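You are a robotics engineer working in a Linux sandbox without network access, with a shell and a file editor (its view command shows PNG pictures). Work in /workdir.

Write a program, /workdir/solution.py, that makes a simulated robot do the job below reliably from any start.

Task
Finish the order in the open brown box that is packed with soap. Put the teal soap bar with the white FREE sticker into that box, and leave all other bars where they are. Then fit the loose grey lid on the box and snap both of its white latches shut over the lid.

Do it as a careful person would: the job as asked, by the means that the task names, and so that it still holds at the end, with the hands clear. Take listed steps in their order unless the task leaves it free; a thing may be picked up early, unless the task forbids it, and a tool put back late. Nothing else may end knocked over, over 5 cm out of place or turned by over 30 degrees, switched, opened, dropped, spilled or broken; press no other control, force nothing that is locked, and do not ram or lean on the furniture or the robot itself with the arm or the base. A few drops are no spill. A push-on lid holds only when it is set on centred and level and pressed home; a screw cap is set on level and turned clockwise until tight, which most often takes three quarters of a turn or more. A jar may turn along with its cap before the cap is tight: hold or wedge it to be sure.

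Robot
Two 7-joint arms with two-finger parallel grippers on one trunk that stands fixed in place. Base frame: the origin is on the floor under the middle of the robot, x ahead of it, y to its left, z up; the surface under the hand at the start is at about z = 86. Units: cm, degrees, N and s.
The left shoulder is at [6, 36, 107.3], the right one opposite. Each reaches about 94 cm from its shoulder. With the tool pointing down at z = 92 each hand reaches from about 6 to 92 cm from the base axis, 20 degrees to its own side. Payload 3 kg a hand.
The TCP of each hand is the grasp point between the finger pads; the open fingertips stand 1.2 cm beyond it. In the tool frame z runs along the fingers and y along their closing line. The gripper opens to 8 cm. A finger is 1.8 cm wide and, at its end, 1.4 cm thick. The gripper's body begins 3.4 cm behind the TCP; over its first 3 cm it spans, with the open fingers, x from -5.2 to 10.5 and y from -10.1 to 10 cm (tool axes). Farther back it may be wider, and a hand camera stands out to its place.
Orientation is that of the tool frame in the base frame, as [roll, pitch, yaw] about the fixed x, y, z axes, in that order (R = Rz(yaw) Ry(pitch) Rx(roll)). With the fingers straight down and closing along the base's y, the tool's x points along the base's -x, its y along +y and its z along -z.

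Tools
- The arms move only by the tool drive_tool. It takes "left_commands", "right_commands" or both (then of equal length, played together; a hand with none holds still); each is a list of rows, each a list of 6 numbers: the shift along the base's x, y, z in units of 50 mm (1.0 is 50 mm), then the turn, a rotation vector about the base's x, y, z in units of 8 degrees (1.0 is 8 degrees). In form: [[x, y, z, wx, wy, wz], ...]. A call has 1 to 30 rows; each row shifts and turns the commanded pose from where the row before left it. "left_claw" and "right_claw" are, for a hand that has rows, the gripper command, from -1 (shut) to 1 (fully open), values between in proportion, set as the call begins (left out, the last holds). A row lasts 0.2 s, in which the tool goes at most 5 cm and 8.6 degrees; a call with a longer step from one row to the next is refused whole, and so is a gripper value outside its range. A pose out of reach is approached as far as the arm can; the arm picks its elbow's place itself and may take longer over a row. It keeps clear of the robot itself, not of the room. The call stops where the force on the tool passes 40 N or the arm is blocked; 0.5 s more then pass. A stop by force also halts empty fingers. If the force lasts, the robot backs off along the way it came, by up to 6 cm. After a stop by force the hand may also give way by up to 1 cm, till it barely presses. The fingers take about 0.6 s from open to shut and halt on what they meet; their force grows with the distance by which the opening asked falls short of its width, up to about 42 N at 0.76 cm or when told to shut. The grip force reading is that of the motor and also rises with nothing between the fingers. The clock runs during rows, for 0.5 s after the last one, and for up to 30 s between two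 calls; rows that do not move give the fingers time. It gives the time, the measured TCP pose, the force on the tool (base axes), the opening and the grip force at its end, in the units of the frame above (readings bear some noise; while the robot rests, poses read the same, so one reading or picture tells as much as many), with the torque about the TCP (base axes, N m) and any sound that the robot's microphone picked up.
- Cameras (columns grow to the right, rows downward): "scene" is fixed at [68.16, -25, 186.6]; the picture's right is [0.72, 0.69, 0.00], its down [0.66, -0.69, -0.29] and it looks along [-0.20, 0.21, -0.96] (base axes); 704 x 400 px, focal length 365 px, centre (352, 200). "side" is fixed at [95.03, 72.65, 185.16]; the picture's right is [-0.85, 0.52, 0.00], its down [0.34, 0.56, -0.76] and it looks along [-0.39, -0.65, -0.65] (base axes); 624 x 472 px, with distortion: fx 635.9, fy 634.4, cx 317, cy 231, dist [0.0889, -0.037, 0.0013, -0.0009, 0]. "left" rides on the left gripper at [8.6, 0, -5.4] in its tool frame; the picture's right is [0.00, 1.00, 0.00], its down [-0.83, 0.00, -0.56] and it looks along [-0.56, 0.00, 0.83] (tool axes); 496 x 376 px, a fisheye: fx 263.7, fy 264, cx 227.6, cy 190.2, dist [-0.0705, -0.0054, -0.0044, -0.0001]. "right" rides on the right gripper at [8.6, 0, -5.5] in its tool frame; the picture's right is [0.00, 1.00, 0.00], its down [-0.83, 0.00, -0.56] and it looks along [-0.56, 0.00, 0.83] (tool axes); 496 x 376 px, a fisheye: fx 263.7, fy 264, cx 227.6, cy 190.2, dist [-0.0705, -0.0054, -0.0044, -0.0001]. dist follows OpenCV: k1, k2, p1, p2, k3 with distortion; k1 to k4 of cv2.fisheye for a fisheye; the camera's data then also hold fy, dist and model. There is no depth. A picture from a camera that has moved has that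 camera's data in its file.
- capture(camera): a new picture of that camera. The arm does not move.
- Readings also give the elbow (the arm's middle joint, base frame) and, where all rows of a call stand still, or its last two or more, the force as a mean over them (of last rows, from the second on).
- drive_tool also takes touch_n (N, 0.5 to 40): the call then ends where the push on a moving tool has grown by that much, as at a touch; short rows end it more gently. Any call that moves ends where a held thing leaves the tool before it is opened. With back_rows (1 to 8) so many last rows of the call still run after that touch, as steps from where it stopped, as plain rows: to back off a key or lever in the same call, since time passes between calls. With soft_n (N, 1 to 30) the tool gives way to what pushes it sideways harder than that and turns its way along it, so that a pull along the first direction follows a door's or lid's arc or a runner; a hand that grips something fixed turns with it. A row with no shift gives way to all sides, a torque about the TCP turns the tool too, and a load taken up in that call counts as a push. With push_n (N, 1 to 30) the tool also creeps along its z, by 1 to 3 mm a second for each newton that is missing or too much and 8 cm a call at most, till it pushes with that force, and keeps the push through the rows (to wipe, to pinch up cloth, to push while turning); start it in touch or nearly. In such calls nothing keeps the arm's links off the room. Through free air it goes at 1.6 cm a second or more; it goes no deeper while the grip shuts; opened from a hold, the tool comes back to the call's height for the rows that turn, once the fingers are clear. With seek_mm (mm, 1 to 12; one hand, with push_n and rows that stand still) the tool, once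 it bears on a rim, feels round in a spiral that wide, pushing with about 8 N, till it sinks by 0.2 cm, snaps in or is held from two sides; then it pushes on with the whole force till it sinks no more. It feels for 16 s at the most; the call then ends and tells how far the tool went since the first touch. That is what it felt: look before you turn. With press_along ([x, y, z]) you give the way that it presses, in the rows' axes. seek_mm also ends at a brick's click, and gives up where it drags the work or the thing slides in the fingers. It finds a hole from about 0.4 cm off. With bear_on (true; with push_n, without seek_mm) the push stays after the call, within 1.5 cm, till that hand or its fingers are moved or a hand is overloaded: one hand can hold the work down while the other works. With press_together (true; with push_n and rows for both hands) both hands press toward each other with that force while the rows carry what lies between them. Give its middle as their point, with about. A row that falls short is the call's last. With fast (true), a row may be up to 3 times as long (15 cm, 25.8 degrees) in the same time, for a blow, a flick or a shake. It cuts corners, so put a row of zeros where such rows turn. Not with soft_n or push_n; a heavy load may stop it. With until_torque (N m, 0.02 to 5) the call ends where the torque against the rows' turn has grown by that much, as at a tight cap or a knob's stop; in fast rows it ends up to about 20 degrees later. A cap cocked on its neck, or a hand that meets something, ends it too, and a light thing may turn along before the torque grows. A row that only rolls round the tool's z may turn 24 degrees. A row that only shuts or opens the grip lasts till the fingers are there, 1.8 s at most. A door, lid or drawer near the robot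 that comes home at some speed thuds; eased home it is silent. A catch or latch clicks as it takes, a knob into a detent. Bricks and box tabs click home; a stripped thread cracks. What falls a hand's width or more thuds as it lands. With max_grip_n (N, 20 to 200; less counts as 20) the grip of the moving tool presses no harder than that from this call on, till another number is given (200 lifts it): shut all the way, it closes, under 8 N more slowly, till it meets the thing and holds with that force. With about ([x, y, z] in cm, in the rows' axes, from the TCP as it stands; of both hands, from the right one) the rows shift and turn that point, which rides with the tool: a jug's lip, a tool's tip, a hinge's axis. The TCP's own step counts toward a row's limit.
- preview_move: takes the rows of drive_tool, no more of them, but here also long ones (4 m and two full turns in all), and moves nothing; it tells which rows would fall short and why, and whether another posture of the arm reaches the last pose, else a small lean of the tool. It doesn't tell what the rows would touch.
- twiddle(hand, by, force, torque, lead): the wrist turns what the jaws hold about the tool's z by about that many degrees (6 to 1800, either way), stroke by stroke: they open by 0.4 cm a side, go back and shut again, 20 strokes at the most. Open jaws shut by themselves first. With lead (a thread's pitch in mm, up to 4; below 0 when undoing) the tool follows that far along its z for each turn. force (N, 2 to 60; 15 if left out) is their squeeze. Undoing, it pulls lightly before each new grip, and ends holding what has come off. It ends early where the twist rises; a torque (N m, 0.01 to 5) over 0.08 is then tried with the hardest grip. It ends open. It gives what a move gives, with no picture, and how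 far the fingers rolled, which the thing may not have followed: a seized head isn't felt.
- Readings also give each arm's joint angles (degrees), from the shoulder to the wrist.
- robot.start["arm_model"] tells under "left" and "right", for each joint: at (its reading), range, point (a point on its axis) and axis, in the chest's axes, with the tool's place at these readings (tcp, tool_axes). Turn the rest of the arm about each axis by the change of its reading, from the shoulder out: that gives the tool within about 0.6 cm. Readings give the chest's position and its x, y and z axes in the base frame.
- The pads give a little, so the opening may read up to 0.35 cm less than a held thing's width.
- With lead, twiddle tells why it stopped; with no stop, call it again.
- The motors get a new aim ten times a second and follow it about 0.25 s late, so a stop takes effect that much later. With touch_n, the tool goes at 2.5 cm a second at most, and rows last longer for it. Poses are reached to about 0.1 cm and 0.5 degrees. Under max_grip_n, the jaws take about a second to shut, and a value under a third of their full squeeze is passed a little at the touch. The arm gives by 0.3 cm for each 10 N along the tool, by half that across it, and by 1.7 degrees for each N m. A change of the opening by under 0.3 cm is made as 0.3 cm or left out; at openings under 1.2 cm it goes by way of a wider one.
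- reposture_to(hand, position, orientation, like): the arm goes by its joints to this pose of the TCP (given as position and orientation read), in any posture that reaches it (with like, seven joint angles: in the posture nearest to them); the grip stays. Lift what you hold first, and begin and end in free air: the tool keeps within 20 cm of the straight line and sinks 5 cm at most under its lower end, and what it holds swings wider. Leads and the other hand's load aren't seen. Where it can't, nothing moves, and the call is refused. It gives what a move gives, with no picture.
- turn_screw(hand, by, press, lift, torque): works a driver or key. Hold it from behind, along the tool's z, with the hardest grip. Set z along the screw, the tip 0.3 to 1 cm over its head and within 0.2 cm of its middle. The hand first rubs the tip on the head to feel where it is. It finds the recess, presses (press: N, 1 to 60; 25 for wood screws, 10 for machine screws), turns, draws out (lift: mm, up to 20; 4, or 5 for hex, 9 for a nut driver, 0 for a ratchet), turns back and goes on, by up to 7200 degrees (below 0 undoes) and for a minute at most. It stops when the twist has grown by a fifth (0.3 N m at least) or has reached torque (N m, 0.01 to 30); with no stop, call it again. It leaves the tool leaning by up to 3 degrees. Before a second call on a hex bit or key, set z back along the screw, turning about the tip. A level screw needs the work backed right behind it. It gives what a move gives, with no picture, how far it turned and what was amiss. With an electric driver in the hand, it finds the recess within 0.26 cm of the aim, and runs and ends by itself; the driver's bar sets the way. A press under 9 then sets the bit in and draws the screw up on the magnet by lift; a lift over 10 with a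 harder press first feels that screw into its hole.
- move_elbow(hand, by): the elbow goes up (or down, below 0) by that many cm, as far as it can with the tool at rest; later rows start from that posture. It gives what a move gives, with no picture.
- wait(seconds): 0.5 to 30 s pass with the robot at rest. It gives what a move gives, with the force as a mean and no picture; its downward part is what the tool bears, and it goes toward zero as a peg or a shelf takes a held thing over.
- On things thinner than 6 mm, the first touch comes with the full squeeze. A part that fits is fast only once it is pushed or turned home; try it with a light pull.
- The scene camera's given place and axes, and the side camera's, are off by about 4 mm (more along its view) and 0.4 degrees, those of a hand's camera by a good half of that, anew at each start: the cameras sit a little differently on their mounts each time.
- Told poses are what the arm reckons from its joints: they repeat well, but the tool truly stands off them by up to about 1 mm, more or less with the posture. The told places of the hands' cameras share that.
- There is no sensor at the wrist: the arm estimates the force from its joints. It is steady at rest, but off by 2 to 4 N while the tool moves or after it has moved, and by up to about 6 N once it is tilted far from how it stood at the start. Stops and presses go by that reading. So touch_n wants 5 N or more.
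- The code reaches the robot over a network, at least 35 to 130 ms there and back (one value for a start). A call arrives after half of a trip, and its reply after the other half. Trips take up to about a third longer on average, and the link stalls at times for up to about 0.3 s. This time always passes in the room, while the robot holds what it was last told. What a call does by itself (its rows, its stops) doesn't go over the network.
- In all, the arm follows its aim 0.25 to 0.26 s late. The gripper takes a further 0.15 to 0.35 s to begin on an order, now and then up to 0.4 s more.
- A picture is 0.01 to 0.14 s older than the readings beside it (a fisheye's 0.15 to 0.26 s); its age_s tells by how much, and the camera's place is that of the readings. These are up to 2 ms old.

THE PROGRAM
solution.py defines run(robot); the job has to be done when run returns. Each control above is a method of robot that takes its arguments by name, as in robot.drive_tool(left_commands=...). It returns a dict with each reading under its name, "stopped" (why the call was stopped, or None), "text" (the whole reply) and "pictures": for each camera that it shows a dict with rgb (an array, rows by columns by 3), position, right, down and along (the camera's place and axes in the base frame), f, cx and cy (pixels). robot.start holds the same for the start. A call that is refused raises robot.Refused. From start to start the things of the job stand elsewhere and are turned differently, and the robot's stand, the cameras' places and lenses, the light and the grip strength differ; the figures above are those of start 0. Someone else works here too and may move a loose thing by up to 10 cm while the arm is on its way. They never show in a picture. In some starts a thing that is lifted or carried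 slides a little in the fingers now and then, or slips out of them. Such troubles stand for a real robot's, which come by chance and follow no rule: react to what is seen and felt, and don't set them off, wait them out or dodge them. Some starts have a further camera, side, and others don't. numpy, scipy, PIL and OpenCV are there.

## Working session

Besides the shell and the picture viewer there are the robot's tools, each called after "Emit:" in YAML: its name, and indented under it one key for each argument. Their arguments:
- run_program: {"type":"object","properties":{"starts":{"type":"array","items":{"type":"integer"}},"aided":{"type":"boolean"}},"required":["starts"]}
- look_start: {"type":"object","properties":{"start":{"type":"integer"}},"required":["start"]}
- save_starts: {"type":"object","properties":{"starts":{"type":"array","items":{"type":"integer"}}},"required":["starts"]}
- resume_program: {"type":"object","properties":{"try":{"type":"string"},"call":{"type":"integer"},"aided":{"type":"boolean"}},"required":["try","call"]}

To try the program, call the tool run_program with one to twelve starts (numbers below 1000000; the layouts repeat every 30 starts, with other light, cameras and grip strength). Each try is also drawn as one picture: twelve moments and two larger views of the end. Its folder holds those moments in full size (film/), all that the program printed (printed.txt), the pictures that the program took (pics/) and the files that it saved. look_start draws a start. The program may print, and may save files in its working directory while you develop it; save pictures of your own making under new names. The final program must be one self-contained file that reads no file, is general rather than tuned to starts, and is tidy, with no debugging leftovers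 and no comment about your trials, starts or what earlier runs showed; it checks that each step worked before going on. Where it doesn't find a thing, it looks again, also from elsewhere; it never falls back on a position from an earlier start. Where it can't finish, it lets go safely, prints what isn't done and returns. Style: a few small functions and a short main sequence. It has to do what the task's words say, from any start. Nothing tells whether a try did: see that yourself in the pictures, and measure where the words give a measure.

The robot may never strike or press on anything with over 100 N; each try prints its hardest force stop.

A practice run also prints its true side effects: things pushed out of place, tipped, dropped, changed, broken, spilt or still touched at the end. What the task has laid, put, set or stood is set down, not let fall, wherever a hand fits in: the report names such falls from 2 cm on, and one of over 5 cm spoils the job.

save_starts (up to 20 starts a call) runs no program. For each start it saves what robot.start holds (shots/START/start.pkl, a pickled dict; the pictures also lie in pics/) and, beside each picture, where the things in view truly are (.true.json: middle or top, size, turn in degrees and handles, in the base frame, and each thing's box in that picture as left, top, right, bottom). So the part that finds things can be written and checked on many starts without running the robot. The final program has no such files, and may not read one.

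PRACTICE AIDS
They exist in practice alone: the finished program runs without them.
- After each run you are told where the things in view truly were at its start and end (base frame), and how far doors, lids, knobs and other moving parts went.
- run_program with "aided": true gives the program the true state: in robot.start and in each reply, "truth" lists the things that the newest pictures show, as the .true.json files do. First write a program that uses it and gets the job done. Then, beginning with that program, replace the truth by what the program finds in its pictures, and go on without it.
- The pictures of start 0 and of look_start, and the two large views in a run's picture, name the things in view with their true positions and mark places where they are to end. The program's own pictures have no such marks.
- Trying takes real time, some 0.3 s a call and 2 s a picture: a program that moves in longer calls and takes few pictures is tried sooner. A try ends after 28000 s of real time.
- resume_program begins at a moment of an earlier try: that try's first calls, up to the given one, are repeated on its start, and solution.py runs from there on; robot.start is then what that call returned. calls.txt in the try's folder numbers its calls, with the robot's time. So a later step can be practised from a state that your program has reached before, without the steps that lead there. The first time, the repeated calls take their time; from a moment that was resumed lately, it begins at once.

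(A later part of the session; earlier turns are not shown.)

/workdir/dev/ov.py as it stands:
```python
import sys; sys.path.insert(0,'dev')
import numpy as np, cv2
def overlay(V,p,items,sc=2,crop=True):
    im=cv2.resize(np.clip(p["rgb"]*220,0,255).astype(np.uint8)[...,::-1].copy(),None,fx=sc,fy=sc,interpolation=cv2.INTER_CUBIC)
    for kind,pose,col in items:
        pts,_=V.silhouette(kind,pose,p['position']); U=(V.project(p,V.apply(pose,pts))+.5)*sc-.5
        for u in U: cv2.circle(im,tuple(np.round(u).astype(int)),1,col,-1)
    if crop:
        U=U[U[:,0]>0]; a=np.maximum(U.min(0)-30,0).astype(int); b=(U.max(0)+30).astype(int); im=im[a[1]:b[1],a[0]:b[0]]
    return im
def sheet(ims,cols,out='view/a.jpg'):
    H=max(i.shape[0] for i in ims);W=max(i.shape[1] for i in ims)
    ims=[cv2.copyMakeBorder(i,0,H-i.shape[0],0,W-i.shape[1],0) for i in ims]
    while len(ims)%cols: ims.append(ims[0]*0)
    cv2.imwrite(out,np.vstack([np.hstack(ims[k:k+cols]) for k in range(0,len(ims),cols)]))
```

```bash
cd /workdir && cat dev/main.py && cat dev/debug.py && cat dev/h.py && cat dev/lg.sh && ls runs | tail -30
```

```text
"""Pack the soap bar with the FREE sticker, fit the lid on the box and shut its latches.

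Lengths are in cm, angles in degrees, poses are 4 x 4 matrices in the base frame. A thing's frame lies
in the middle of its top with y along its long side. A hand's frame lies in its TCP with z back along
the fingers and y along their closing line.
"""
from collections import namedtuple

import cv2
import numpy as np
from numpy.linalg import inv, norm
from scipy.ndimage import gaussian_filter1d
from scipy.optimize import least_squares
from scipy.spatial.transform import Rotation

TABLE = 86.0
CARRY_HEIGHT = TABLE + 19
SIDE = {"left": 1, "right": -1}
OTHER = {"left": "right", "right": "left"}

# A rounded rectangle in a thing's top. Its wall goes `drop` down and `flare` out in x and y; the
# middle `gap` of either end is left out.
Outline = namedtuple("Outline", "width length radius drop flare gap", defaults=(0, (0, 0), 0))
Kind = namedtuple("Kind", "name colour height outlines")
BOX = Kind("box", "brown", 14.0, [Outline(20.7, 28.25, 2.3, 1.3, gap=14.5)])
LID = Kind("lid", "grey", 1.4, [Outline(21.9, 29.45, 2.6, 1.4, gap=12.0), Outline(17.95, 25.5, 1.3)])
BAR = Kind("bar", "teal", 2.1, [Outline(5.5, 9.6, 0.3, 1.05, (0.3, 0.95))])

# How far x, y, z, yaw, pitch and roll of a pose may be off before it is fitted to a picture.
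LEVEL = np.array([3, 3, 0.01, 10, 0.01, 0.01])
FREE = np.array([3, 3, 1, 10, 3, 3])


class Trouble(Exception):
    """A step did not go as it should."""


# ---------------------------------------------------------------- geometry

def frame(x=0.0, y=0.0, z=0.0, yaw=0.0, pitch=0.0, roll=0.0):
    pose = np.eye(4)
    pose[:3, :3] = Rotation.from_euler("ZYX", [yaw, pitch, roll], degrees=True).as_matrix()
    pose[:3, 3] = x, y, z
    return pose


def parts(pose):
    return np.append(pose[:3, 3], Rotation.from_matrix(pose[:3, :3]).as_euler("ZYX", degrees=True))


def apply(pose, points):
    return np.asarray(points, float) @ pose[:3, :3].T + pose[:3, 3]


def turn_between(start, end):
    return Rotation.from_matrix(end[:3, :3] @ start[:3, :3].T).as_rotvec(degrees=True)


def close(one, other, distance, angle):
    return norm((one - other)[:3, 3]) < distance and norm(turn_between(one, other)) < angle


def at_height(pose, z):
    return frame(z=z - pose[2, 3]) @ pose


# ---------------------------------------------------------------- pictures

def balanced(rgb):
    """The colours scaled so that the white table reads about (1, 1, 1)."""
    darkest = rgb.min(2)
    low, high = np.percentile(darkest, [80, 98])
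    return (rgb / rgb[(darkest >= low) & (darkest <= high)].mean(0)).astype(np.float32)


def project(picture, points):
    """The pixels of base-frame points; those that the camera cannot see fall far outside."""
    x, y, z = ((points - picture["position"]) @ picture[axis] for axis in ("right", "down", "along"))
    radius = np.hypot(x, y) + 1e-9
    angle = np.arctan2(radius, z)
    size = angle if picture.get("model") == "fisheye" else np.tan(np.minimum(angle, 1.2))
    terms = picture.get("dist", [])[:4 if picture.get("model") == "fisheye" else 2]
    size = size * np.polyval([*terms[::-1], 1], size ** 2) / radius
    pixels = np.stack([picture["cx"] + picture["f"] * size * x,
                       picture["cy"] + picture.get("fy", picture["f"]) * size * y], -1)
    return np.where((angle < 1.08)[..., None], pixels, -1000.0)


def sample(image, pixels):
    return cv2.remap(image, pixels.astype(np.float32), None, cv2.INTER_LINEAR)


def top_view(picture, plane, half, step):
    """The plane seen square on: columns along its x, rows along its y, its origin in the middle."""
    xs, ys = (np.arange(-round(h / step), round(h / step) + 1) * step for h in half)
    grid = np.stack([*np.meshgrid(xs, ys), np.zeros((len(ys), len(xs)))], -1)
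    return sample(picture["rgb"], project(picture, apply(plane, grid)))


def colour_mask(view, colour):
    red, green, blue = channels = cv2.split(cv2.GaussianBlur(view, (0, 0), 0.8))
    top, bottom = np.max(channels, 0), np.min(channels, 0)
    return {"teal": (green > 1.25 * red + 0.05) & (blue > 1.15 * red + 0.04),
            "brown": (red > 1.2 * green + 0.01) & (red > 1.15 * blue) & (top < 0.55),
            "grey": (top - bottom < 0.04 + 0.15 * top) & (top > 0.15) & (top < 0.7)}[colour].astype(np.float32)


def shade(rgb, colour):
    """An image in which a thing of that colour is darker than what is round it."""
    if colour == "teal":
        return (rgb[..., 0] - rgb[..., 1]) / (rgb[..., 0] + rgb[..., 1] + 0.2)
    return np.log(rgb.mean(2) + 0.3)


def trace(outlines, step=0.4):
    """Points along the outlines, their outward normals and the ways down their walls."""
    rows = []
    for outline in outlines:
        corners = np.array([(1, 1, 0), (-1, 1, 0), (-1, -1, 0), (1, -1, 0)]) * [
            outline.width / 2 - outline.radius, outline.length / 2 - outline.radius, 0]
        for quarter, (corner, following) in enumerate(zip(corners, np.roll(corners, -1, 0))):
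            bend = np.linspace(0, 1, int(1.6 * outline.radius / step), endpoint=False)
            side = np.linspace(corner, following, int(norm(following - corner) / step), endpoint=False)
            for centre, turn in [(corner, part) for part in bend] + [(point, 1) for point in side]:
                angle = (quarter + turn) * np.pi / 2
                normal = np.array([np.cos(angle), np.sin(angle), 0])
                point = centre + outline.radius * normal
                if abs(point[0]) >= outline.gap / 2:
                    rows.append([point, normal, [*(normal[:2] * outline.flare), -outline.drop]])
    return np.swapaxes(rows, 0, 1)


def rough_poses(picture, kind, plane, half, count):
    """The places in the plane where the thing's outer outline suits the edges and colours best."""
    step, outer = 0.4, kind.outlines[0]
    view = top_view(picture, plane @ frame(z=-outer.drop / 2), half, step)
    slope = np.array(np.gradient(cv2.GaussianBlur(shade(view, kind.colour), (0, 0), 1.0))[::-1])
    slope /= norm(slope, axis=0) + 0.03
    inside = colour_mask(view, kind.colour)
    points, normals, walls = trace([outer])
    middle, yaws, scores = int(norm(points, axis=1).max() / step) + 3, range(-90, 90, 3), []
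    for yaw in yaws:
        spots, outward = apply(frame(yaw=yaw), points + walls / 2), apply(frame(yaw=yaw), normals)
        score = 0
        for image, inset, weight in ((slope[0], 0, outward[:, 0]), (slope[1], 0, outward[:, 1]), (inside, 0.6, 1)):
            kernel = np.zeros((2 * middle + 1,) * 2, np.float32)
            cells = np.round((spots - inset * outward) / step).astype(int) + middle
            np.add.at(kernel, (cells[:, 1], cells[:, 0]), weight / len(points) / 2)
            score = score + cv2.filter2D(image, -1, kernel, borderType=cv2.BORDER_CONSTANT)
        scores.append(score)
    best, turn, poses = np.max(scores, 0), np.argmax(scores, 0), []
    while len(poses) < count and best.max() > 0.4:
        column, row = cv2.minMaxLoc(best)[3]
        x, y = (np.array([column, row]) - np.array(best.shape[::-1]) // 2) * step
        poses.append(plane @ frame(x, y, yaw=yaws[turn[row, column]]))
        cv2.circle(best, (column, row), int((4.5 if kind is BAR else 1.5) / step), 0, -1)
    return poses


def silhouette(kind, pose, eye):
    """The points of a thing that form its edges as seen from the eye, with their outward normals."""
    points, normals, walls = trace(kind.outlines)
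    facing = np.cross(walls, np.cross([0, 0, 1], normals))
    wall_seen = np.sum(facing * (apply(inv(pose), eye) - points), 1) > 0
    return points + wall_seen[:, None] * walls, normals


def fit(picture, kind, pose, slack):
    """Pull a thing's outlines onto the picture's edges: (the share of them that lie on one, the pose)."""
    image = cv2.GaussianBlur(shade(picture["rgb"], kind.colour), (0, 0), 0.7)
    change = np.zeros(6)
    for reach in (1.4, 0.8, 0.5, 0.4):
        now = pose @ frame(*change)
        points, normals = silhouette(kind, now, picture["position"])
        pixels, outer, ahead = (project(picture, apply(now, points + 0.01 * way))
                                for way in (0, normals, np.cross([0, 0, 1], normals)))
        outward = (ahead - pixels)[:, ::-1] * [-1, 1] / (norm(ahead - pixels, axis=1)[:, None] + 1e-9)
        pixels_per_cm = np.maximum(np.sum((outer - pixels) * outward, 1) / 0.01, 4)
        steps = np.linspace(-reach, reach, 81) * pixels_per_cm[:, None]
        inside, outside = (sample(image, pixels[:, None] + (steps + side)[..., None] * outward[:, None])
                           for side in (-0.5, 0.5))
        rise = gaussian_filter1d(outside - inside, 1.5, axis=0)
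        peak = rise.argmax(1)
        good = (rise.max(1) > 0.015) & (peak > 0) & (peak < 80) & np.all(inside * outside != 0, 1)
        edges = pixels + steps[np.arange(len(steps)), peak, None] * outward

        def misses(trial):
            seen = project(picture, apply(pose @ frame(*trial), points))
            return (np.sum((seen - edges) * outward, 1) / pixels_per_cm)[good]

        for _ in range(4):
            weights = 1 / np.hypot(1, misses(change) / (reach / 3))
            change = least_squares(lambda trial: np.append(weights * misses(trial), 0.3 * trial / slack),
                                   change, method="lm").x
    return np.sum(np.abs(misses(change)) < 0.2) / len(points), pose @ frame(*change)


def sticker_pattern(step):
    """The white label with FREE on it, as a top view shows it."""
    fine = 0.02
    label = np.ones((round(1.6 / fine), round(3.4 / fine)), np.float32)
    stem, top, waist, foot = [(0, 1), (0, -1)], [(0, 1), (1, 1)], [(0, 0), (1, 0)], [(0, -1), (1, -1)]
    bowl = [(0, 1), (1, 0.85), (1, 0.15), (0.3, 0), (1, -0.2), (1, -1)]
    for left, strokes in ((0.71, [stem, top, waist]), (1.25, [stem, bowl]),
                          (1.9, [stem, top, waist, foot]), (2.44, [stem, top, waist, foot])):
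        lines = [((np.array(stroke) * [0.3, 0.48] + [left, 0.8]) / fine).astype(np.int32) for stroke in strokes]
        cv2.polylines(label, lines, False, 0.0, round(0.17 / fine))
    label = cv2.resize(label, None, fx=fine / step, fy=fine / step, interpolation=cv2.INTER_AREA)
    return cv2.GaussianBlur(label, (0, 0), 0.08 / step)


def sticker_score(picture, bar):
    """How well the best spot of the bar's top matches the FREE sticker, up to 1."""
    step = 0.06
    views = (top_view(picture, bar @ frame(yaw=yaw), (5.7, 3.0), step)[..., 1] for yaw in (86, 90, 94, 266, 270, 274))
    return max(cv2.matchTemplate(view, sticker_pattern(step), cv2.TM_CCOEFF_NORMED).max() for view in views)


def locate(pictures, kind, plane, half):
    """The pose of the thing in or near the plane that the pictures show best, or None."""
    found = []
    for picture in pictures:
        for rough in rough_poses(picture, kind, plane, half, 8 if kind is BAR else 4):
            share, pose = fit(picture, kind, rough, LEVEL)
            if share > 0.5:
                found.append((sticker_score(picture, pose) if kind is BAR else share, pose))
    score, pose = max(found, key=lambda item: item[0], default=(0, None))
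    return pose if score > (0.77 if kind is BAR else 0.5) else None


def latch_over_lid(picture, box, side):
    """Whether the white latch at that end shows on top of the grey lid."""
    flap, *rims = (np.median(top_view(picture, box @ frame(x, side * y, 0.5), (0.8, 0.4), 0.1))
                   for x, y in ((0, 12.8), (-7.5, 13.6), (7.5, 13.6)))
    return flap > 1.3 * np.mean(rims)


# ---------------------------------------------------------------- arms

def shoulder(hand):
    return np.array([6, 36 * SIDE[hand], 107.3])


def within_reach(hand, goal):
    """The goal, leant about the TCP as little as it takes to leave the arm neither straight nor folded."""
    axis = np.cross(goal[:3, 2], shoulder(hand) - goal[:3, 3])
    for angle in sorted(range(-20, 21), key=abs):
        pose = goal.copy()
        pose[:3, :3] = Rotation.from_rotvec(angle * axis / norm(axis), degrees=True).as_matrix() @ goal[:3, :3]
        x, y, z = apply(inv(pose), shoulder(hand))
        if 23 < np.hypot(np.hypot(x, y) - 8.8, z - 20.7) < 70.5:
            return pose
    return goal


def best_hand(grip, preferred):
    """The hand that has to lean least for the grip."""
    def lean(hand):
        return norm(turn_between(grip, within_reach(hand, grip)))
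    return OTHER[preferred] if 0 < lean(OTHER[preferred]) + 1 < lean(preferred) else preferred


class Arms:
    def __init__(self, robot):
        self.robot, self.state = robot, robot.start
        self.sounds = ""
        self.taken_from = {}

    def pose(self, hand):
        return frame(*self.state[f"{hand}_position"], *self.state[f"{hand}_orientation"][::-1]) @ frame(pitch=180)

    def opening(self, hand):
        return self.state[f"{hand}_opening"]

    def look(self, camera):
        picture = self.robot.capture(camera=camera)["pictures"][camera]
        return dict(picture, rgb=balanced(picture["rgb"]))

    def drive(self, hand, rows, **options):
        self.state = self.robot.drive_tool(**{f"{hand}_commands": rows}, **options)
        self.sounds += "".join(line for line in self.state["text"].splitlines() if line.startswith("heard"))

    def grip(self, hand, opening):
        self.drive(hand, [[0] * 6], **{f"{hand}_claw": opening / 4 - 1})

    def go(self, hand, goal, step, **options):
        """Go straight toward the goal, `step` cm a row; tells whether the hand got there."""
        goal = within_reach(hand, goal)
        start, end = parts(self.pose(hand)), parts(goal)
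        for pose in (start, end):
            pose[3] = (pose[3] + 45 * SIDE[hand] + 180) % 360 - 180 - 45 * SIDE[hand]
        count = int(max(norm((end - start)[:3]) / step, np.abs(end - start)[3:].sum() / 7)) + 1
        path = [frame(*pose) for pose in np.linspace(start, end, count + 1)]
        rows = [[*((b - a)[:3, 3] / 5).tolist(), *(turn_between(a, b) / 8).tolist()] for a, b in zip(path, path[1:])]
        for first in range(0, count, 30):
            self.drive(hand, rows[first:first + 30], **options)
            if self.state["stopped"]:
                return False
        return close(self.pose(hand), goal, 0.6, 2.5)

    def move(self, hand, goal, step=4.0):
        """Go through free air."""
        if not self.go(hand, goal, step) and (self.state["stopped"] or not self.go(hand, goal, step)):
            raise Trouble(f"the {hand} hand did not get there ({self.state['stopped'] or 'out of reach'})")

    def feel(self, hand, goal, force):
        """Go slowly toward the goal; tells whether the hand met something on the way."""
        return not self.go(hand, goal, 0.4, touch_n=force)


# ---------------------------------------------------------------- steps

def survey(arms, kind):
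    """Look over the table, from one place after another, until the thing is found."""
    for x, y in ((48, 5), (38, 12), (58, 15), (45, -3)):
        for hand in sorted(SIDE, key=lambda hand: -SIDE[hand] * (y - arms.pose("left")[1, 3] + 19)):
            arms.move(hand, frame(x, y + 19 * SIDE[hand], TABLE + 37, pitch=15))
        pictures = [arms.look(camera) for camera in ("left", "right", "scene")]
        pose = locate(pictures, kind, frame(60, 5, TABLE + kind.height), (45, 55))
        if pose is not None:
            return pose
    raise Trouble(f"the {kind.name} is nowhere to be seen")


def close_in(arms, hand, kind, thing, views):
    """Take the hand through its views of the thing, starting over whenever that is not where it was."""
    for _ in range(4):
        for view in views:
            arms.move(hand, thing @ view)
            seen = locate([arms.look(hand)], kind, thing, (26, 26) if kind is not BAR else (18, 18))
            if seen is None or not close(seen, thing, 1.5, 6):
                thing = thing if seen is None else seen
                break
            thing = seen
        else:
            return thing
    raise Trouble(f"the {kind.name} is not where it was seen")


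def watch_pose(hand):
    return frame(-3, 17 * SIDE[hand], 21, yaw=-90 * SIDE[hand], pitch=-15)


def take(arms, hand, grip, width):
    """Come down on the grip and shut the fingers on something of that width."""
    arms.feel(hand, grip, 8)
    if arms.pose(hand)[2, 3] > grip[2, 3] + 0.5:
        raise Trouble("a finger landed on something")
    arms.grip(hand, 0)
    arms.taken_from[hand] = arms.pose(hand)
    if abs(arms.opening(hand) - width) > 0.5:
        raise Trouble("the fingers did not get a proper hold")


def release(arms, hand, gap=1.2):
    """Open the fingers a little and draw them up."""
    arms.grip(hand, min(arms.opening(hand) + gap, 8))
    arms.taken_from.pop(hand, None)
    arms.move(hand, frame(z=8) @ arms.pose(hand))


def pick_bar(arms):
    bar = survey(arms, BAR)
    hand = best_hand(at_height(bar, TABLE + 2), "left" if bar[1, 3] > 0 else "right")
    if SIDE[hand] * bar[1, 3] < 0:
        arms.move(OTHER[hand], frame(55, -55 * SIDE[hand], TABLE + 45))
    if (bar @ frame(yaw=90 + 60 * SIDE[hand]))[0, 0] < 0:
        bar = bar @ frame(yaw=180)
    arms.grip(hand, 8)
    arms.move(hand, at_height(bar @ frame(yaw=90), TABLE + 25))
    bar = close_in(arms, hand, BAR, bar, [frame(z=14, yaw=90), frame(z=4, yaw=90)])
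    arms.move(hand, bar @ frame(z=4, yaw=90))
    take(arms, hand, bar @ frame(z=-0.2, yaw=90), 6.1)
    return hand, bar


def pack_bar(arms):
    box = survey(arms, BOX)
    hand, bar = pick_bar(arms)
    side, end = SIDE[hand], np.sign(apply(inv(box), bar[:3, 3])[1])
    arms.move(hand, frame(z=8) @ arms.pose(hand), 2.5)
    for y in (28 * end, 5 * side):
        arms.move(hand, at_height(box @ frame(-2.5, y, yaw=-90 * side), CARRY_HEIGHT), 2.5)
    box = close_in(arms, OTHER[hand], BOX, box, [watch_pose(OTHER[hand])])
    spot = box @ frame(-2.5, 5 * side, yaw=-90 * side)
    arms.move(hand, at_height(spot, CARRY_HEIGHT - 2), 2.5)
    if not arms.feel(hand, spot @ frame(z=-6), 6) or arms.pose(hand)[2, 3] > box[2, 3] - 1:
        raise Trouble("the bar did not come to rest in the box")
    release(arms, hand)
    arms.move(hand, spot @ frame(z=12))
    if locate([arms.look(hand)], BAR, box @ frame(z=-3.2), (14, 18)) is None:
        raise Trouble("the bar does not show in the box")
    return box


def fit_lid(arms, box):
    lid = survey(arms, LID)
    hand = best_hand(lid @ frame(-10), "right")
    watcher, grip = OTHER[hand], frame(-10, 0, 0.5, yaw=-90 * SIDE[hand])
    box = close_in(arms, watcher, BOX, box, [watch_pose(watcher)])
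    box = fit(arms.look(watcher), BOX, box, FREE)[1]
    arms.grip(hand, 4.8)
    lid = close_in(arms, hand, LID, lid, [frame(-3, 4 * SIDE[hand], 24, yaw=-90 * SIDE[hand])])
    arms.move(hand, lid @ frame(z=3.5) @ grip)
    arms.look(hand), arms.look(watcher), arms.look("scene")
    take(arms, hand, lid @ grip, 2.1)
    arms.move(hand, at_height(arms.pose(hand), CARRY_HEIGHT), 2)
    arms.move(hand, at_height(box @ grip, CARRY_HEIGHT), 2)
    arms.sounds = ""
    for x, y in ((0, 0), (0, 0), (0.25, 0), (-0.25, 0), (0, 0.25), (0, -0.25)):
        seat = box @ frame(x, y, 0.3)
        for _ in range(2):
            arms.move(hand, frame(z=2.5) @ seat @ grip, 2)
            share, lid = fit(arms.look(watcher), LID, arms.pose(hand) @ inv(grip), FREE)
            if share < 0.4:
                raise Trouble("the lid does not show in the hand")
            grip = inv(lid) @ arms.pose(hand)
        arms.move(hand, frame(z=2.5) @ seat @ grip, 2)
        arms.feel(hand, frame(z=-1) @ seat @ grip, 8)
        if "snap" in arms.sounds:
            release(arms, hand, 2)
            arms.move(hand, box @ watch_pose(hand))
            share, lid = fit(arms.look(watcher), LID, seat, FREE)
            if share < 0.5 or not close(lid, seat, 0.7, 2):
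                raise Trouble("the lid does not sit on the box")
            return at_height(frame(*parts(box)[:4]), TABLE + BOX.height)
    raise Trouble("the lid did not snap onto the box")


def shut_latch(arms, hand, box):
    side = SIDE[hand]

    def beside(out, up):
        return box @ frame(0, side * (14.25 + out), up - 0.9, yaw=-90 * side, pitch=-45)

    arms.grip(hand, 0)
    arms.sounds = ""
    arms.move(hand, beside(7, 5))
    for out, up in ((6, -2.5), (2.9, -2.5), (2.9, 2), (1.5, 3.3), (-1, 3.3), (-1, 2.4)):
        arms.feel(hand, beside(out, up), 15)
    arms.move(hand, beside(2, 8))
    arms.move(hand, box @ watch_pose(hand))
    if "click" not in arms.sounds or not latch_over_lid(arms.look(hand), box, side):
        raise Trouble(f"the {hand} latch did not shut")


def clear_hands(arms):
    """Set back what a hand still holds, and raise both hands."""
    for hand, place in list(arms.taken_from.items()):
        if arms.opening(hand) > 0.5 and not close(arms.pose(hand), place, 1, 5):
            for pose in (arms.pose(hand), place):
                arms.go(hand, at_height(pose, CARRY_HEIGHT), 2.5)
            arms.go(hand, frame(z=3) @ place, 2.5)
            arms.feel(hand, frame(z=-0.5) @ place, 6)
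        release(arms, hand)
    for hand in SIDE:
        if arms.pose(hand)[2, 3] < TABLE + 25:
            arms.go(hand, at_height(arms.pose(hand), TABLE + 27), 4)


def attempt(step, arms, *details):
    """Do a step, beginning anew with empty hands if it goes wrong."""
    for tries_left in reversed(range(4)):
        try:
            return step(arms, *details)
        except Trouble as trouble:
            print(f"{step.__name__}: {trouble}")
            clear_hands(arms)
            if not tries_left:
                raise


def run(robot):
    arms = Arms(robot)
    to_do = ["put the bar in the box", "fit the lid", "shut the left latch", "shut the right latch"]
    try:
        box = attempt(pack_bar, arms)
        to_do.pop(0)
        box = attempt(fit_lid, arms, box)
        to_do.pop(0)
        for hand in SIDE:
            attempt(shut_latch, arms, hand, box)
            to_do.pop(0)
    except (Trouble, robot.Refused):
        print("Not done:", ", ".join(to_do))
    else:
        print("Done.")


# ---- development logging (not part of the final program)
import pickle as _pk, time as _time
_log = open("log.txt", "w"); _truth = {}; _n = [0]
def _say(*a): print(*a, file=_log, flush=True)
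def _fmt(p): return None if p is None else np.round(parts(p), 2).tolist()
class _Robot:
    def __init__(s, r): s.r = r; s.start = r.start; s.Refused = r.Refused
    def capture(s, camera):
        r = s.r.capture(camera=camera); _n[0] += 1
        T = [t for t in r.get("truth") or []]
        _pk.dump(dict(r["pictures"][camera], truth=T, state={k: v for k, v in r.items() if k not in ("pictures", "truth")}), open(f"{_n[0]:02d}_{camera}.pkl", "wb"))
        _say(f"LOOK {_n[0]:02d}_{camera}", " | ".join(f"{t['name'][:9]} {t['centre']} {t.get('yaw', t.get('now'))} {t.get('tilt', '')}" for t in T if t["name"] != "soap bar"))
        return r
    def __getattr__(s, name):
        def call(**k):
            r = getattr(s.r, name)(**k)
            h = "left" if "left_commands" in k or k.get("hand") == "left" else "right"
            extra = [l for l in r["text"].split("\n") if not l.startswith(("left", "right", "clock", "chest"))]
            _say(f" {name[:5]} {h} n={len(k.get(h + '_commands', []))}", {a: b for a, b in k.items() if "commands" not in a}, "t", r["clock"], r[h + "_position"], r[h + "_orientation"], "F", r[h + "_wrist_force"], "op", r[h + "_opening"], "el", r[h + "_elbow"], extra or "")
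            return r
        return call
def _wrap(name, show):
    f = globals()[name]
    def g(*a, **k):
        t = _time.time(); r = f(*a, **k); s = show(a, r)
        if s: _say(f"  {name}", s, f"({_time.time() - t:.1f}s)")
        return r
    globals()[name] = g
_wrap("locate", lambda a, r: f"{a[1].name} {_fmt(r)}")
_wrap("fit", lambda a, r: a[3] is not LEVEL and f"{a[1].name} {r[0]:.2f} {_fmt(r[1])}")
_wrap("latch_over_lid", lambda a, r: str(r))
_run = run
_print = print
def print(*a, **k):
    _print(*a, **k)
    if "file" not in k: _say("PRINT", *a)
def run(robot): _run(_Robot(robot))
import sys,glob,pickle,re; sys.path.insert(0,'dev')
import main as V
from main import *
from ov import *
def L(f):
    p=pickle.load(open(f,'rb')); return dict(p,raw=p['rgb'],rgb=balanced(p['rgb']))
def hand(p,h):
    s=p['state']; return frame(*s[h+'_position'],*s[h+'_orientation'][::-1])@frame(pitch=180)
def T(p,n):
    for t in p['truth']:
        if t['name']==n: return t
def tpose(t,kind): 
    c=t['centre']; return frame(c[0],c[1],c[2]+kind.height/2,(t['yaw']+180)%180-90)
def f6(p): return np.round(parts(p),2).tolist()
def hands(run):
    """picture name -> {hand: pose} from the log"""
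    cur={}; out={}
    for l in open(f'runs/{run}/log.txt'):
        m=re.match(r' drive (\w+) .* t \S+ (\[.*?\]) (\[.*?\]) F',l)
        if m: cur[m[1]]=frame(*eval(m[2]),*eval(m[3])[::-1])@frame(pitch=180)
        if l.startswith('LOOK'): out[l.split()[1]]=dict(cur)
    return out
#!/bin/bash
# compact log view
sed -E -e 's/ \| (left|right) box-? ?\[[^]]*\] -?[0-9.]+ ?//g; s/stopped in//; s/the force on the tool changed by as much as[^]]*/TOUCH/; s/; the commanded pose is now the measured one//; s/ \{\}//; s/ drive//; s/, -?0\.0, -?0\.0\]/]/; s/storage b/box/; s/stickered/bar/; s/box lid/lid/; s/, /,/g' "$@" | cut -c1-230
003_start0
004_start0
005_start0
006_start0
007_start1
007_start13
007_start3
007_start4
008_start3
009_start13
009_start4
010_start32
010_start33
010_start35
010_start39
010_start42
010_start45
010_start47
010_start51
010_start52
010_start56
```

```bash
cd /workdir && bash dev/lg.sh runs/010_start52/log.txt; ls runs/010_start52 runs/010_start52/film
```

```text
 left n=3 t 1.2 [47.96,23.95,122.95] [179.9,-15.0,180.0] F [0.9,1.7,-1.3] op 8.0 el [7.1,34.91,139.89] 
 right n=4 t 3.4 [47.99,-14.11,123.04] [180.0,-14.9,-179.8] F [0.9,-1.4,1.3] op 8.0 el [9.88,-33.29,139.59] 
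LOOK 01_left bar [42.3,17.0,87.0] 5.0 0 | box [63.7,-8.2,93.0] -88.0 0 | lid [39.0,-5.0,86.7] -90.0 0
LOOK 02_right bar [42.3,17.0,87.0] 5.0 0 | box [63.7,-8.2,93.0] -88.0 0 | lid [39.0,-5.0,86.7] -90.0 0
LOOK 03_scene bar [42.3,17.0,87.0] 5.0 0 | box [63.7,-8.2,93.0] -88.0 0 | lid [39.0,-5.0,86.7] -90.0 0
  locate box [63.63,-8.67,100.0,2.35] (5.0s)
 left n=1 t 8.1 [48.03,24.03,123.02] [179.8,-15.1,180.0] F [-0.7,0.9,0.8] op 8.0 el [7.29,34.89,139.88] 
 right n=1 t 9.7 [47.98,-13.89,122.94] [180.0,-14.9,179.7] F [0.5,-1.5,0.9] op 8.0 el [10.0,-33.3,139.61] 
LOOK 04_left bar [42.3,17.0,87.0] 5.0 0 | box [63.7,-8.2,93.0] -88.0 0 | lid [39.0,-5.0,86.7] -90.0 0
LOOK 05_right bar [42.3,17.0,87.0] 5.0 0 | box [63.7,-8.2,93.0] -88.0 0 | lid [39.0,-5.0,86.7] -90.0 0
LOOK 06_scene bar [42.3,17.0,87.0] 5.0 0 | box [63.7,-8.2,93.0] -88.0 0 | lid [39.0,-5.0,86.7] -90.0 0
  locate bar [42.63,16.59,88.1,-84.46] (10.2s)
 left n=1 {'left_claw': 1.0} t 17.1 [48.03,24.03,123.02] [179.8,-15.1,180.0] F [-0.6,1.2,-0.5] op 8.0 el [7.29,34.89,139.88] 
 left n=4 t 18.5 [42.61,16.67,110.97] [-179.8,0.0,-174.5] F [-1.0,1.4,1.2] op 8.0 el [-1.0,35.12,139.19] 
 left n=3 t 19.7 [42.62,16.47,102.15] [-179.6,0.0,-174.5] F [-2.0,2.5,1.1] op 8.0 el [2.01,34.28,139.7] 
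LOOK 07_left bar [42.3,17.0,87.0] 5.0 0 | box [63.7,-8.2,93.0] -88.0 0 | lid [39.0,-5.0,86.7] -90.0 0
  locate bar [42.67,16.91,88.1,-84.6] (0.5s)
 left n=3 t 21.4 [42.66,16.9,92.09] [179.8,0.1,-174.6] F [0.1,1.5,1.8] op 8.0 el [8.81,32.81,139.69] 
LOOK 08_left bar [42.3,17.0,87.0] 5.0 0 | box [63.7,-8.2,93.0] -88.0 0 | lid [39.0,-5.0,86.7] -90.0 0
  locate bar [42.51,16.94,88.1,-84.9] (0.6s)
 left n=1 t 22.9 [42.57,17.01,92.1] [179.9,0.1,-174.5] F [0.7,1.3,1.0] op 8.0 el [8.7,32.9,139.7] 
 left n=11 {'touch_n': 8} t 25.7 [42.41,16.85,87.93] [179.8,0.1,-175.1] F [-1.0,3.1,0.4] op 8.0 el [12.5,32.31,139.1] 
 left n=1 {'left_claw': -1.0} t 27.4 [42.41,16.84,87.94] [179.8,0.1,-175.1] F [-1.0,2.7,0.5] op 6.05 el [12.5,32.31,139.1] 
 left n=4 t 28.8 [42.43,16.91,95.92] [179.9,0.0,-175.1] F [0.0,0.4,-2.5] op 6.05 el [5.51,33.48,139.93] 
 left n=14 t 32.2 [59.96,19.16,105.04] [-179.8,-0.1,92.7] F [-0.9,0.7,-2.4] op 6.05 el [16.22,33.11,138.2] 
 left n=10 t 37.0 [60.88,-1.49,104.96] [-179.9,0.0,92.2] F [-0.3,2.4,-2.0] op 6.05 el [31.11,35.99,128.19] 
 left n=1 t 38.9 [60.91,-3.77,105.03] [179.9,-0.1,92.1] F [0.6,1.1,-1.5] op 6.05 el [37.91,36.29,114.4] 
 right n=18 t 43.1 [61.3,-25.81,121.01] [-179.9,14.7,-87.4] F [0.0,0.5,0.1] op 8.0 el [13.69,-35.3,138.99] 
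LOOK 09_right bar [60.9,-3.6,104.2] -88.0 0 | box [63.7,-8.2,93.0] -88.0 0
  locate box [63.93,-8.34,100.01,2.21] (1.0s)
 left n=1 t 45.0 [61.21,-3.53,103.02] [179.9,-0.1,92.1] F [-0.8,1.5,-1.6] op 6.05 el [38.0,36.82,113.6] 
 left n=23 {'touch_n': 6} t 49.2 [61.27,-3.42,96.59] [179.9,0.0,92.1] F [0.5,0.7,2.2] op 6.05 el [38.21,38.2,112.11] [" row 18 (left hand): TOUCH]
 left n=1 {'left_claw': 0.8125} t 50.2 [61.26,-3.42,96.59] [-180.0,0.0,92.1] F [0.8,0.6,1.3] op 7.25 el [38.21,38.2,112.11] 
 left n=3 t 51.5 [61.3,-3.42,104.65] [-180.0,0.1,92.1] F [0.2,0.8,-0.5] op 7.25 el [37.5,36.8,115.7] 
 left n=2 t 52.5 [61.2,-3.46,112.0] [-180.0,0.1,92.1] F [0.7,1.8,-0.2] op 7.25 el [36.5,34.71,118.99] 
LOOK 10_left bar [61.3,-3.3,95.7] -88.0 0 | box [63.7,-8.2,93.0] -88.0 0
  locate bar [61.33,-2.89,96.81,2.97] (0.8s)
 left n=15 t 57.0 [47.99,23.93,122.98] [-179.9,-15.0,-179.6] F [-0.5,-0.5,-1.0] op 7.25 el [25.69,55.91,124.0] 
 right n=18 t 61.4 [47.99,-13.87,122.97] [-179.9,-14.7,179.8] F [1.3,-1.0,0.0] op 8.0 el [9.91,-33.29,139.59] 
LOOK 11_left bar [61.3,-3.3,95.7] -88.0 0 | box [63.7,-8.2,93.0] -88.0 0 | lid [39.0,-5.0,86.7] -90.0 0
LOOK 12_right bar [61.3,-3.3,95.7] -88.0 0 | box [63.7,-8.2,93.0] -88.0 0 | lid [39.0,-5.0,86.7] -90.0 0
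LOOK 13_scene bar [61.3,-3.3,95.7] -88.0 0 | box [63.7,-8.2,93.0] -88.0 0 | lid [39.0,-5.0,86.7] -90.0 0
  locate lid [39.36,-5.22,87.41,0.04] (10.7s)
 left n=17 t 70.6 [60.22,8.46,120.86] [179.6,14.7,91.9] F [-0.3,1.9,-0.3] op 7.25 el [35.11,46.72,117.6] 
LOOK 14_left bar [61.3,-3.3,95.7] -88.0 0 | box [63.7,-8.2,93.0] -88.0 0
  locate box [63.6,-8.53,100.01,2.33] (0.7s)
LOOK 15_left bar [61.3,-3.3,95.7] -88.0 0 | box [63.7,-8.2,93.0] -88.0 0
  fit box 1.00 [63.52,-8.26,100.29,2.26,0.33,0.34] (0.1s)
 right n=1 {'right_claw': 0.19999999999999996} t 72.7 [47.95,-13.9,122.98] [-180.0,-15.0,179.9] F [0.7,-1.4,0.8] op 4.8 el [10.0,-33.29,139.59] 
 right n=16 t 76.5 [36.47,-9.2,111.41] [180.0,0.0,-89.8] F [-0.5,-0.5,-0.2] op 4.8 el [-1.31,-37.99,139.12] 
LOOK 16_right bar [61.3,-3.3,95.7] -88.0 0 | box [63.7,-8.2,93.0] -88.0 0 | lid [39.0,-5.0,86.7] -90.0 0
  locate lid [39.16,-5.01,87.41,-0.02] (3.7s)
 right n=6 t 79.5 [29.08,-5.08,91.42] [-180.0,-0.1,-90.0] F [0.7,-0.7,-0.3] op 4.8 el [5.19,-32.8,139.8] 
LOOK 17_right bar [61.3,-3.3,95.7] -88.0 0 | box [63.7,-8.2,93.0] -88.0 0 | lid [39.0,-5.0,86.7] -90.0 0
LOOK 18_left bar [61.3,-3.3,95.7] -88.0 0 | box [63.7,-8.2,93.0] -88.0 0 | lid [39.0,-5.0,86.7] -90.0 0
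LOOK 19_scene bar [61.3,-3.3,95.7] -88.0 0 | box [63.7,-8.2,93.0] -88.0 0 | lid [39.0,-5.0,86.7] -90.0 0
 right n=9 {'touch_n': 8} t 82.3 [29.22,-4.95,87.92] [-180.0,0.0,-90.0] F [0.4,-1.4,0.0] op 4.8 el [8.5,-30.71,139.4] 
 right n=1 {'right_claw': -1.0} t 83.5 [29.21,-4.96,87.92] [-180.0,0.0,-90.0] F [0.1,-1.4,0.1] op 2.17 el [8.5,-30.71,139.4] 
 right n=9 t 85.9 [29.18,-5.02,105.11] [179.8,0.0,-90.0] F [0.3,-1.1,-1.4] op 2.17 el [-2.09,-38.51,138.8] 
 right n=13 t 89.1 [53.55,-8.68,104.88] [179.9,0.5,-88.2] F [0.0,-2.0,-1.1] op 2.17 el [13.9,-31.58,138.69] 
 right n=1 t 90.0 [53.55,-8.64,103.68] [179.9,0.5,-87.7] F [-0.5,-1.4,-0.5] op 2.17 el [14.21,-31.41,138.59] 
LOOK 20_left bar [61.3,-3.3,95.7] -88.0 0 | box [63.7,-8.2,93.0] -88.0 0 | lid [63.6,-8.3,102.5] -88.0 0
  fit lid 0.76 [63.45,-8.39,103.29,2.1,0.41,0.32] (0.1s)
 right n=1 t 91.0 [53.55,-8.49,103.48] [179.7,0.5,-87.2] F [-0.2,-1.1,-0.5] op 2.17 el [14.4,-31.4,138.49] 
LOOK 21_left bar [61.3,-3.3,95.7] -88.0 0 | box [63.7,-8.2,93.0] -88.0 0 | lid [63.6,-8.1,102.3] -87.0 1
  fit lid 0.76 [63.45,-8.14,103.11,2.62,0.63,0.43] (0.1s)
 right n=1 t 92.1 [53.63,-8.6,103.34] [-180.0,0.5,-87.7] F [0.4,-0.8,-0.6] op 2.17 el [14.4,-31.4,138.49] 
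 right n=9 {'touch_n': 8} t 94.7 [53.6,-8.55,100.78] [-179.9,0.2,-87.7] F [0.4,0.0,-0.3] op 2.17 el [15.29,-30.98,138.2] ['heard: snap'," row 9 (right hand): TOUCH]
 right n=1 {'right_claw': 0.04249999999999998} t 95.9 [53.6,-8.55,100.78] [-179.9,0.2,-87.7] F [-0.1,-0.5,-0.4] op 4.17 el [15.29,-30.98,138.2] 
 right n=3 t 97.1 [53.66,-8.58,108.71] [-179.9,0.2,-87.7] F [0.0,0.6,-0.1] op 4.17 el [12.9,-32.0,139.0] 
 right n=6 t 98.9 [61.29,-25.42,121.28] [179.5,15.4,-87.5] F [-0.8,-0.7,-0.7] op 4.17 el [13.89,-35.18,138.99] 
LOOK 22_left bar [61.3,-3.3,95.7] -88.0 0 | box [63.7,-8.3,93.0] -88.0 0 | lid [63.7,-8.3,99.6] -88.0 0
  fit lid 1.00 [63.59,-8.35,100.44,2.25,0.46,0.03] (0.1s)
 left n=1 {'left_claw': -1.0} t 100.5 [60.21,8.47,120.86] [179.5,14.7,92.1] F [0.0,1.0,-0.3] op 0.0 el [35.0,46.81,117.63] 
 left n=5 t 102.1 [62.64,12.97,104.21] [-179.8,45.2,92.3] F [0.7,-0.5,-0.5] op 0.0 el [28.79,59.38,107.51] 
 left n=20 {'touch_n': 15} t 106.8 [62.72,11.96,96.54] [-179.8,44.9,92.3] F [0.1,1.0,-0.3] op 0.0 el [28.9,58.89,111.41] 
 left n=8 {'touch_n': 15} t 109.0 [62.91,8.85,96.57] [179.5,44.9,91.7] F [-0.1,3.7,-1.6] op 0.0 el [30.51,57.11,111.9] 
 left n=12 {'touch_n': 15} t 112.0 [62.74,8.84,101.15] [179.6,44.9,92.0] F [-0.7,1.7,-2.7] op 0.0 el [30.1,57.21,113.51] 
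 left n=5 {'touch_n': 15} t 113.6 [62.92,7.49,102.43] [-179.7,44.9,92.5] F [0.1,1.1,-1.5] op 0.0 el [30.7,56.2,114.2] 
 left n=7 {'touch_n': 15} t 115.6 [63.01,5.06,102.46] [-179.8,44.9,92.5] F [3.8,1.6,-1.1] op 0.0 el [31.9,54.6,114.61] 
 left n=3 {'touch_n': 15} t 117.1 [62.99,5.03,102.1] [-179.8,45.0,92.4] F [2.8,0.9,-0.6] op 0.0 el [31.9,54.59,114.4] ['heard: click'," row 3 (left hand): TOUCH]
 left n=2 t 118.1 [62.83,7.87,107.06] [179.9,45.1,92.4] F [0.9,0.1,-2.8] op 0.0 el [30.11,56.2,116.2] 
 left n=5 t 119.9 [59.94,8.64,121.07] [-179.8,15.4,92.4] F [-0.3,1.9,-1.1] op 0.0 el [27.49,47.5,128.99] 
LOOK 23_left bar [61.3,-3.3,95.7] -88.0 0 | box [63.7,-8.3,93.0] -88.0 0 | lid [63.7,-8.3,99.6] -88.0 0
  latch_over_lid True (0.0s)
 right n=1 {'right_claw': -1.0} t 121.4 [61.36,-25.45,121.29] [179.5,15.2,-87.6] F [-0.3,0.5,0.0] op 0.0 el [13.9,-35.2,139.0] 
 right n=5 t 123.2 [64.34,-29.54,104.04] [180.0,45.0,-87.9] F [0.2,-0.8,-1.9] op 0.0 el [20.91,-36.72,136.31] 
 right n=19 {'touch_n': 15} t 127.6 [64.32,-28.57,96.65] [180.0,45.0,-87.5] F [0.0,-0.7,-1.3] op 0.0 el [23.89,-36.31,134.6] 
 right n=8 {'touch_n': 15} t 129.8 [64.21,-25.35,96.62] [-180.0,44.9,-87.5] F [-0.2,-2.1,-0.9] op 0.0 el [23.7,-35.5,134.79] 
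 right n=12 {'touch_n': 15} t 132.8 [64.19,-25.35,101.03] [-180.0,45.0,-88.0] F [0.2,-2.4,-0.5] op 0.0 el [21.67,-35.7,135.92] 
 right n=5 {'touch_n': 15} t 134.4 [64.17,-24.05,102.37] [-180.0,45.0,-88.0] F [0.4,-0.8,-2.0] op 0.0 el [21.1,-35.39,136.2] 
 right n=7 {'touch_n': 15} t 136.5 [64.02,-21.42,102.34] [179.9,44.9,-87.5] F [0.6,0.0,-0.7] op 0.0 el [21.1,-34.89,136.3] ['heard: click']
 right n=3 {'touch_n': 15} t 137.7 [64.02,-21.54,102.12] [-179.5,45.2,-87.7] F [-3.2,-1.1,12.4] op 0.0 el [21.1,-34.89,136.2] 
 right n=2 t 138.7 [64.13,-24.52,106.47] [179.8,45.2,-87.7] F [-0.3,-1.9,-1.3] op 0.0 el [19.8,-35.78,136.89] 
 right n=1 t 139.5 [64.25,-24.52,107.17] [179.8,44.7,-87.7] F [0.6,-0.5,-2.8] op 0.0 el [19.61,-35.81,137.0] 
 right n=5 t 141.1 [61.16,-25.41,120.98] [-179.9,15.2,-87.9] F [1.3,-0.2,-0.7] op 0.0 el [13.48,-35.31,139.09] 
LOOK 24_right bar [61.3,-3.3,95.7] -88.0 0 | box [63.7,-8.3,93.0] -88.0 0 | lid [63.7,-8.3,99.6] -88.0 0
  latch_over_lid True (0.0s)
PRINT Done.
runs/010_start52:
01_left.pkl
02_right.pkl
03_scene.pkl
04_left.pkl
05_right.pkl
06_scene.pkl
07_left.pkl
08_left.pkl
09_right.pkl
10_left.pkl
11_left.pkl
12_right.pkl
13_scene.pkl
14_left.pkl
15_left.pkl
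16_right.pkl
17_right.pkl
18_left.pkl
19_scene.pkl
20_left.pkl
21_left.pkl
22_left.pkl
23_left.pkl
24_right.pkl
calls.txt
film
film.png
log.txt
pics
printed.txt
solution.py

runs/010_start52/film:
00_0s.png
01_10s.png
02_17s.png
03_29s.png
04_43s.png
05_57s.png
06_76s.png
07_86s.png
08_97s.png
09_114s.png
10_128s.png
11_141s.png
```

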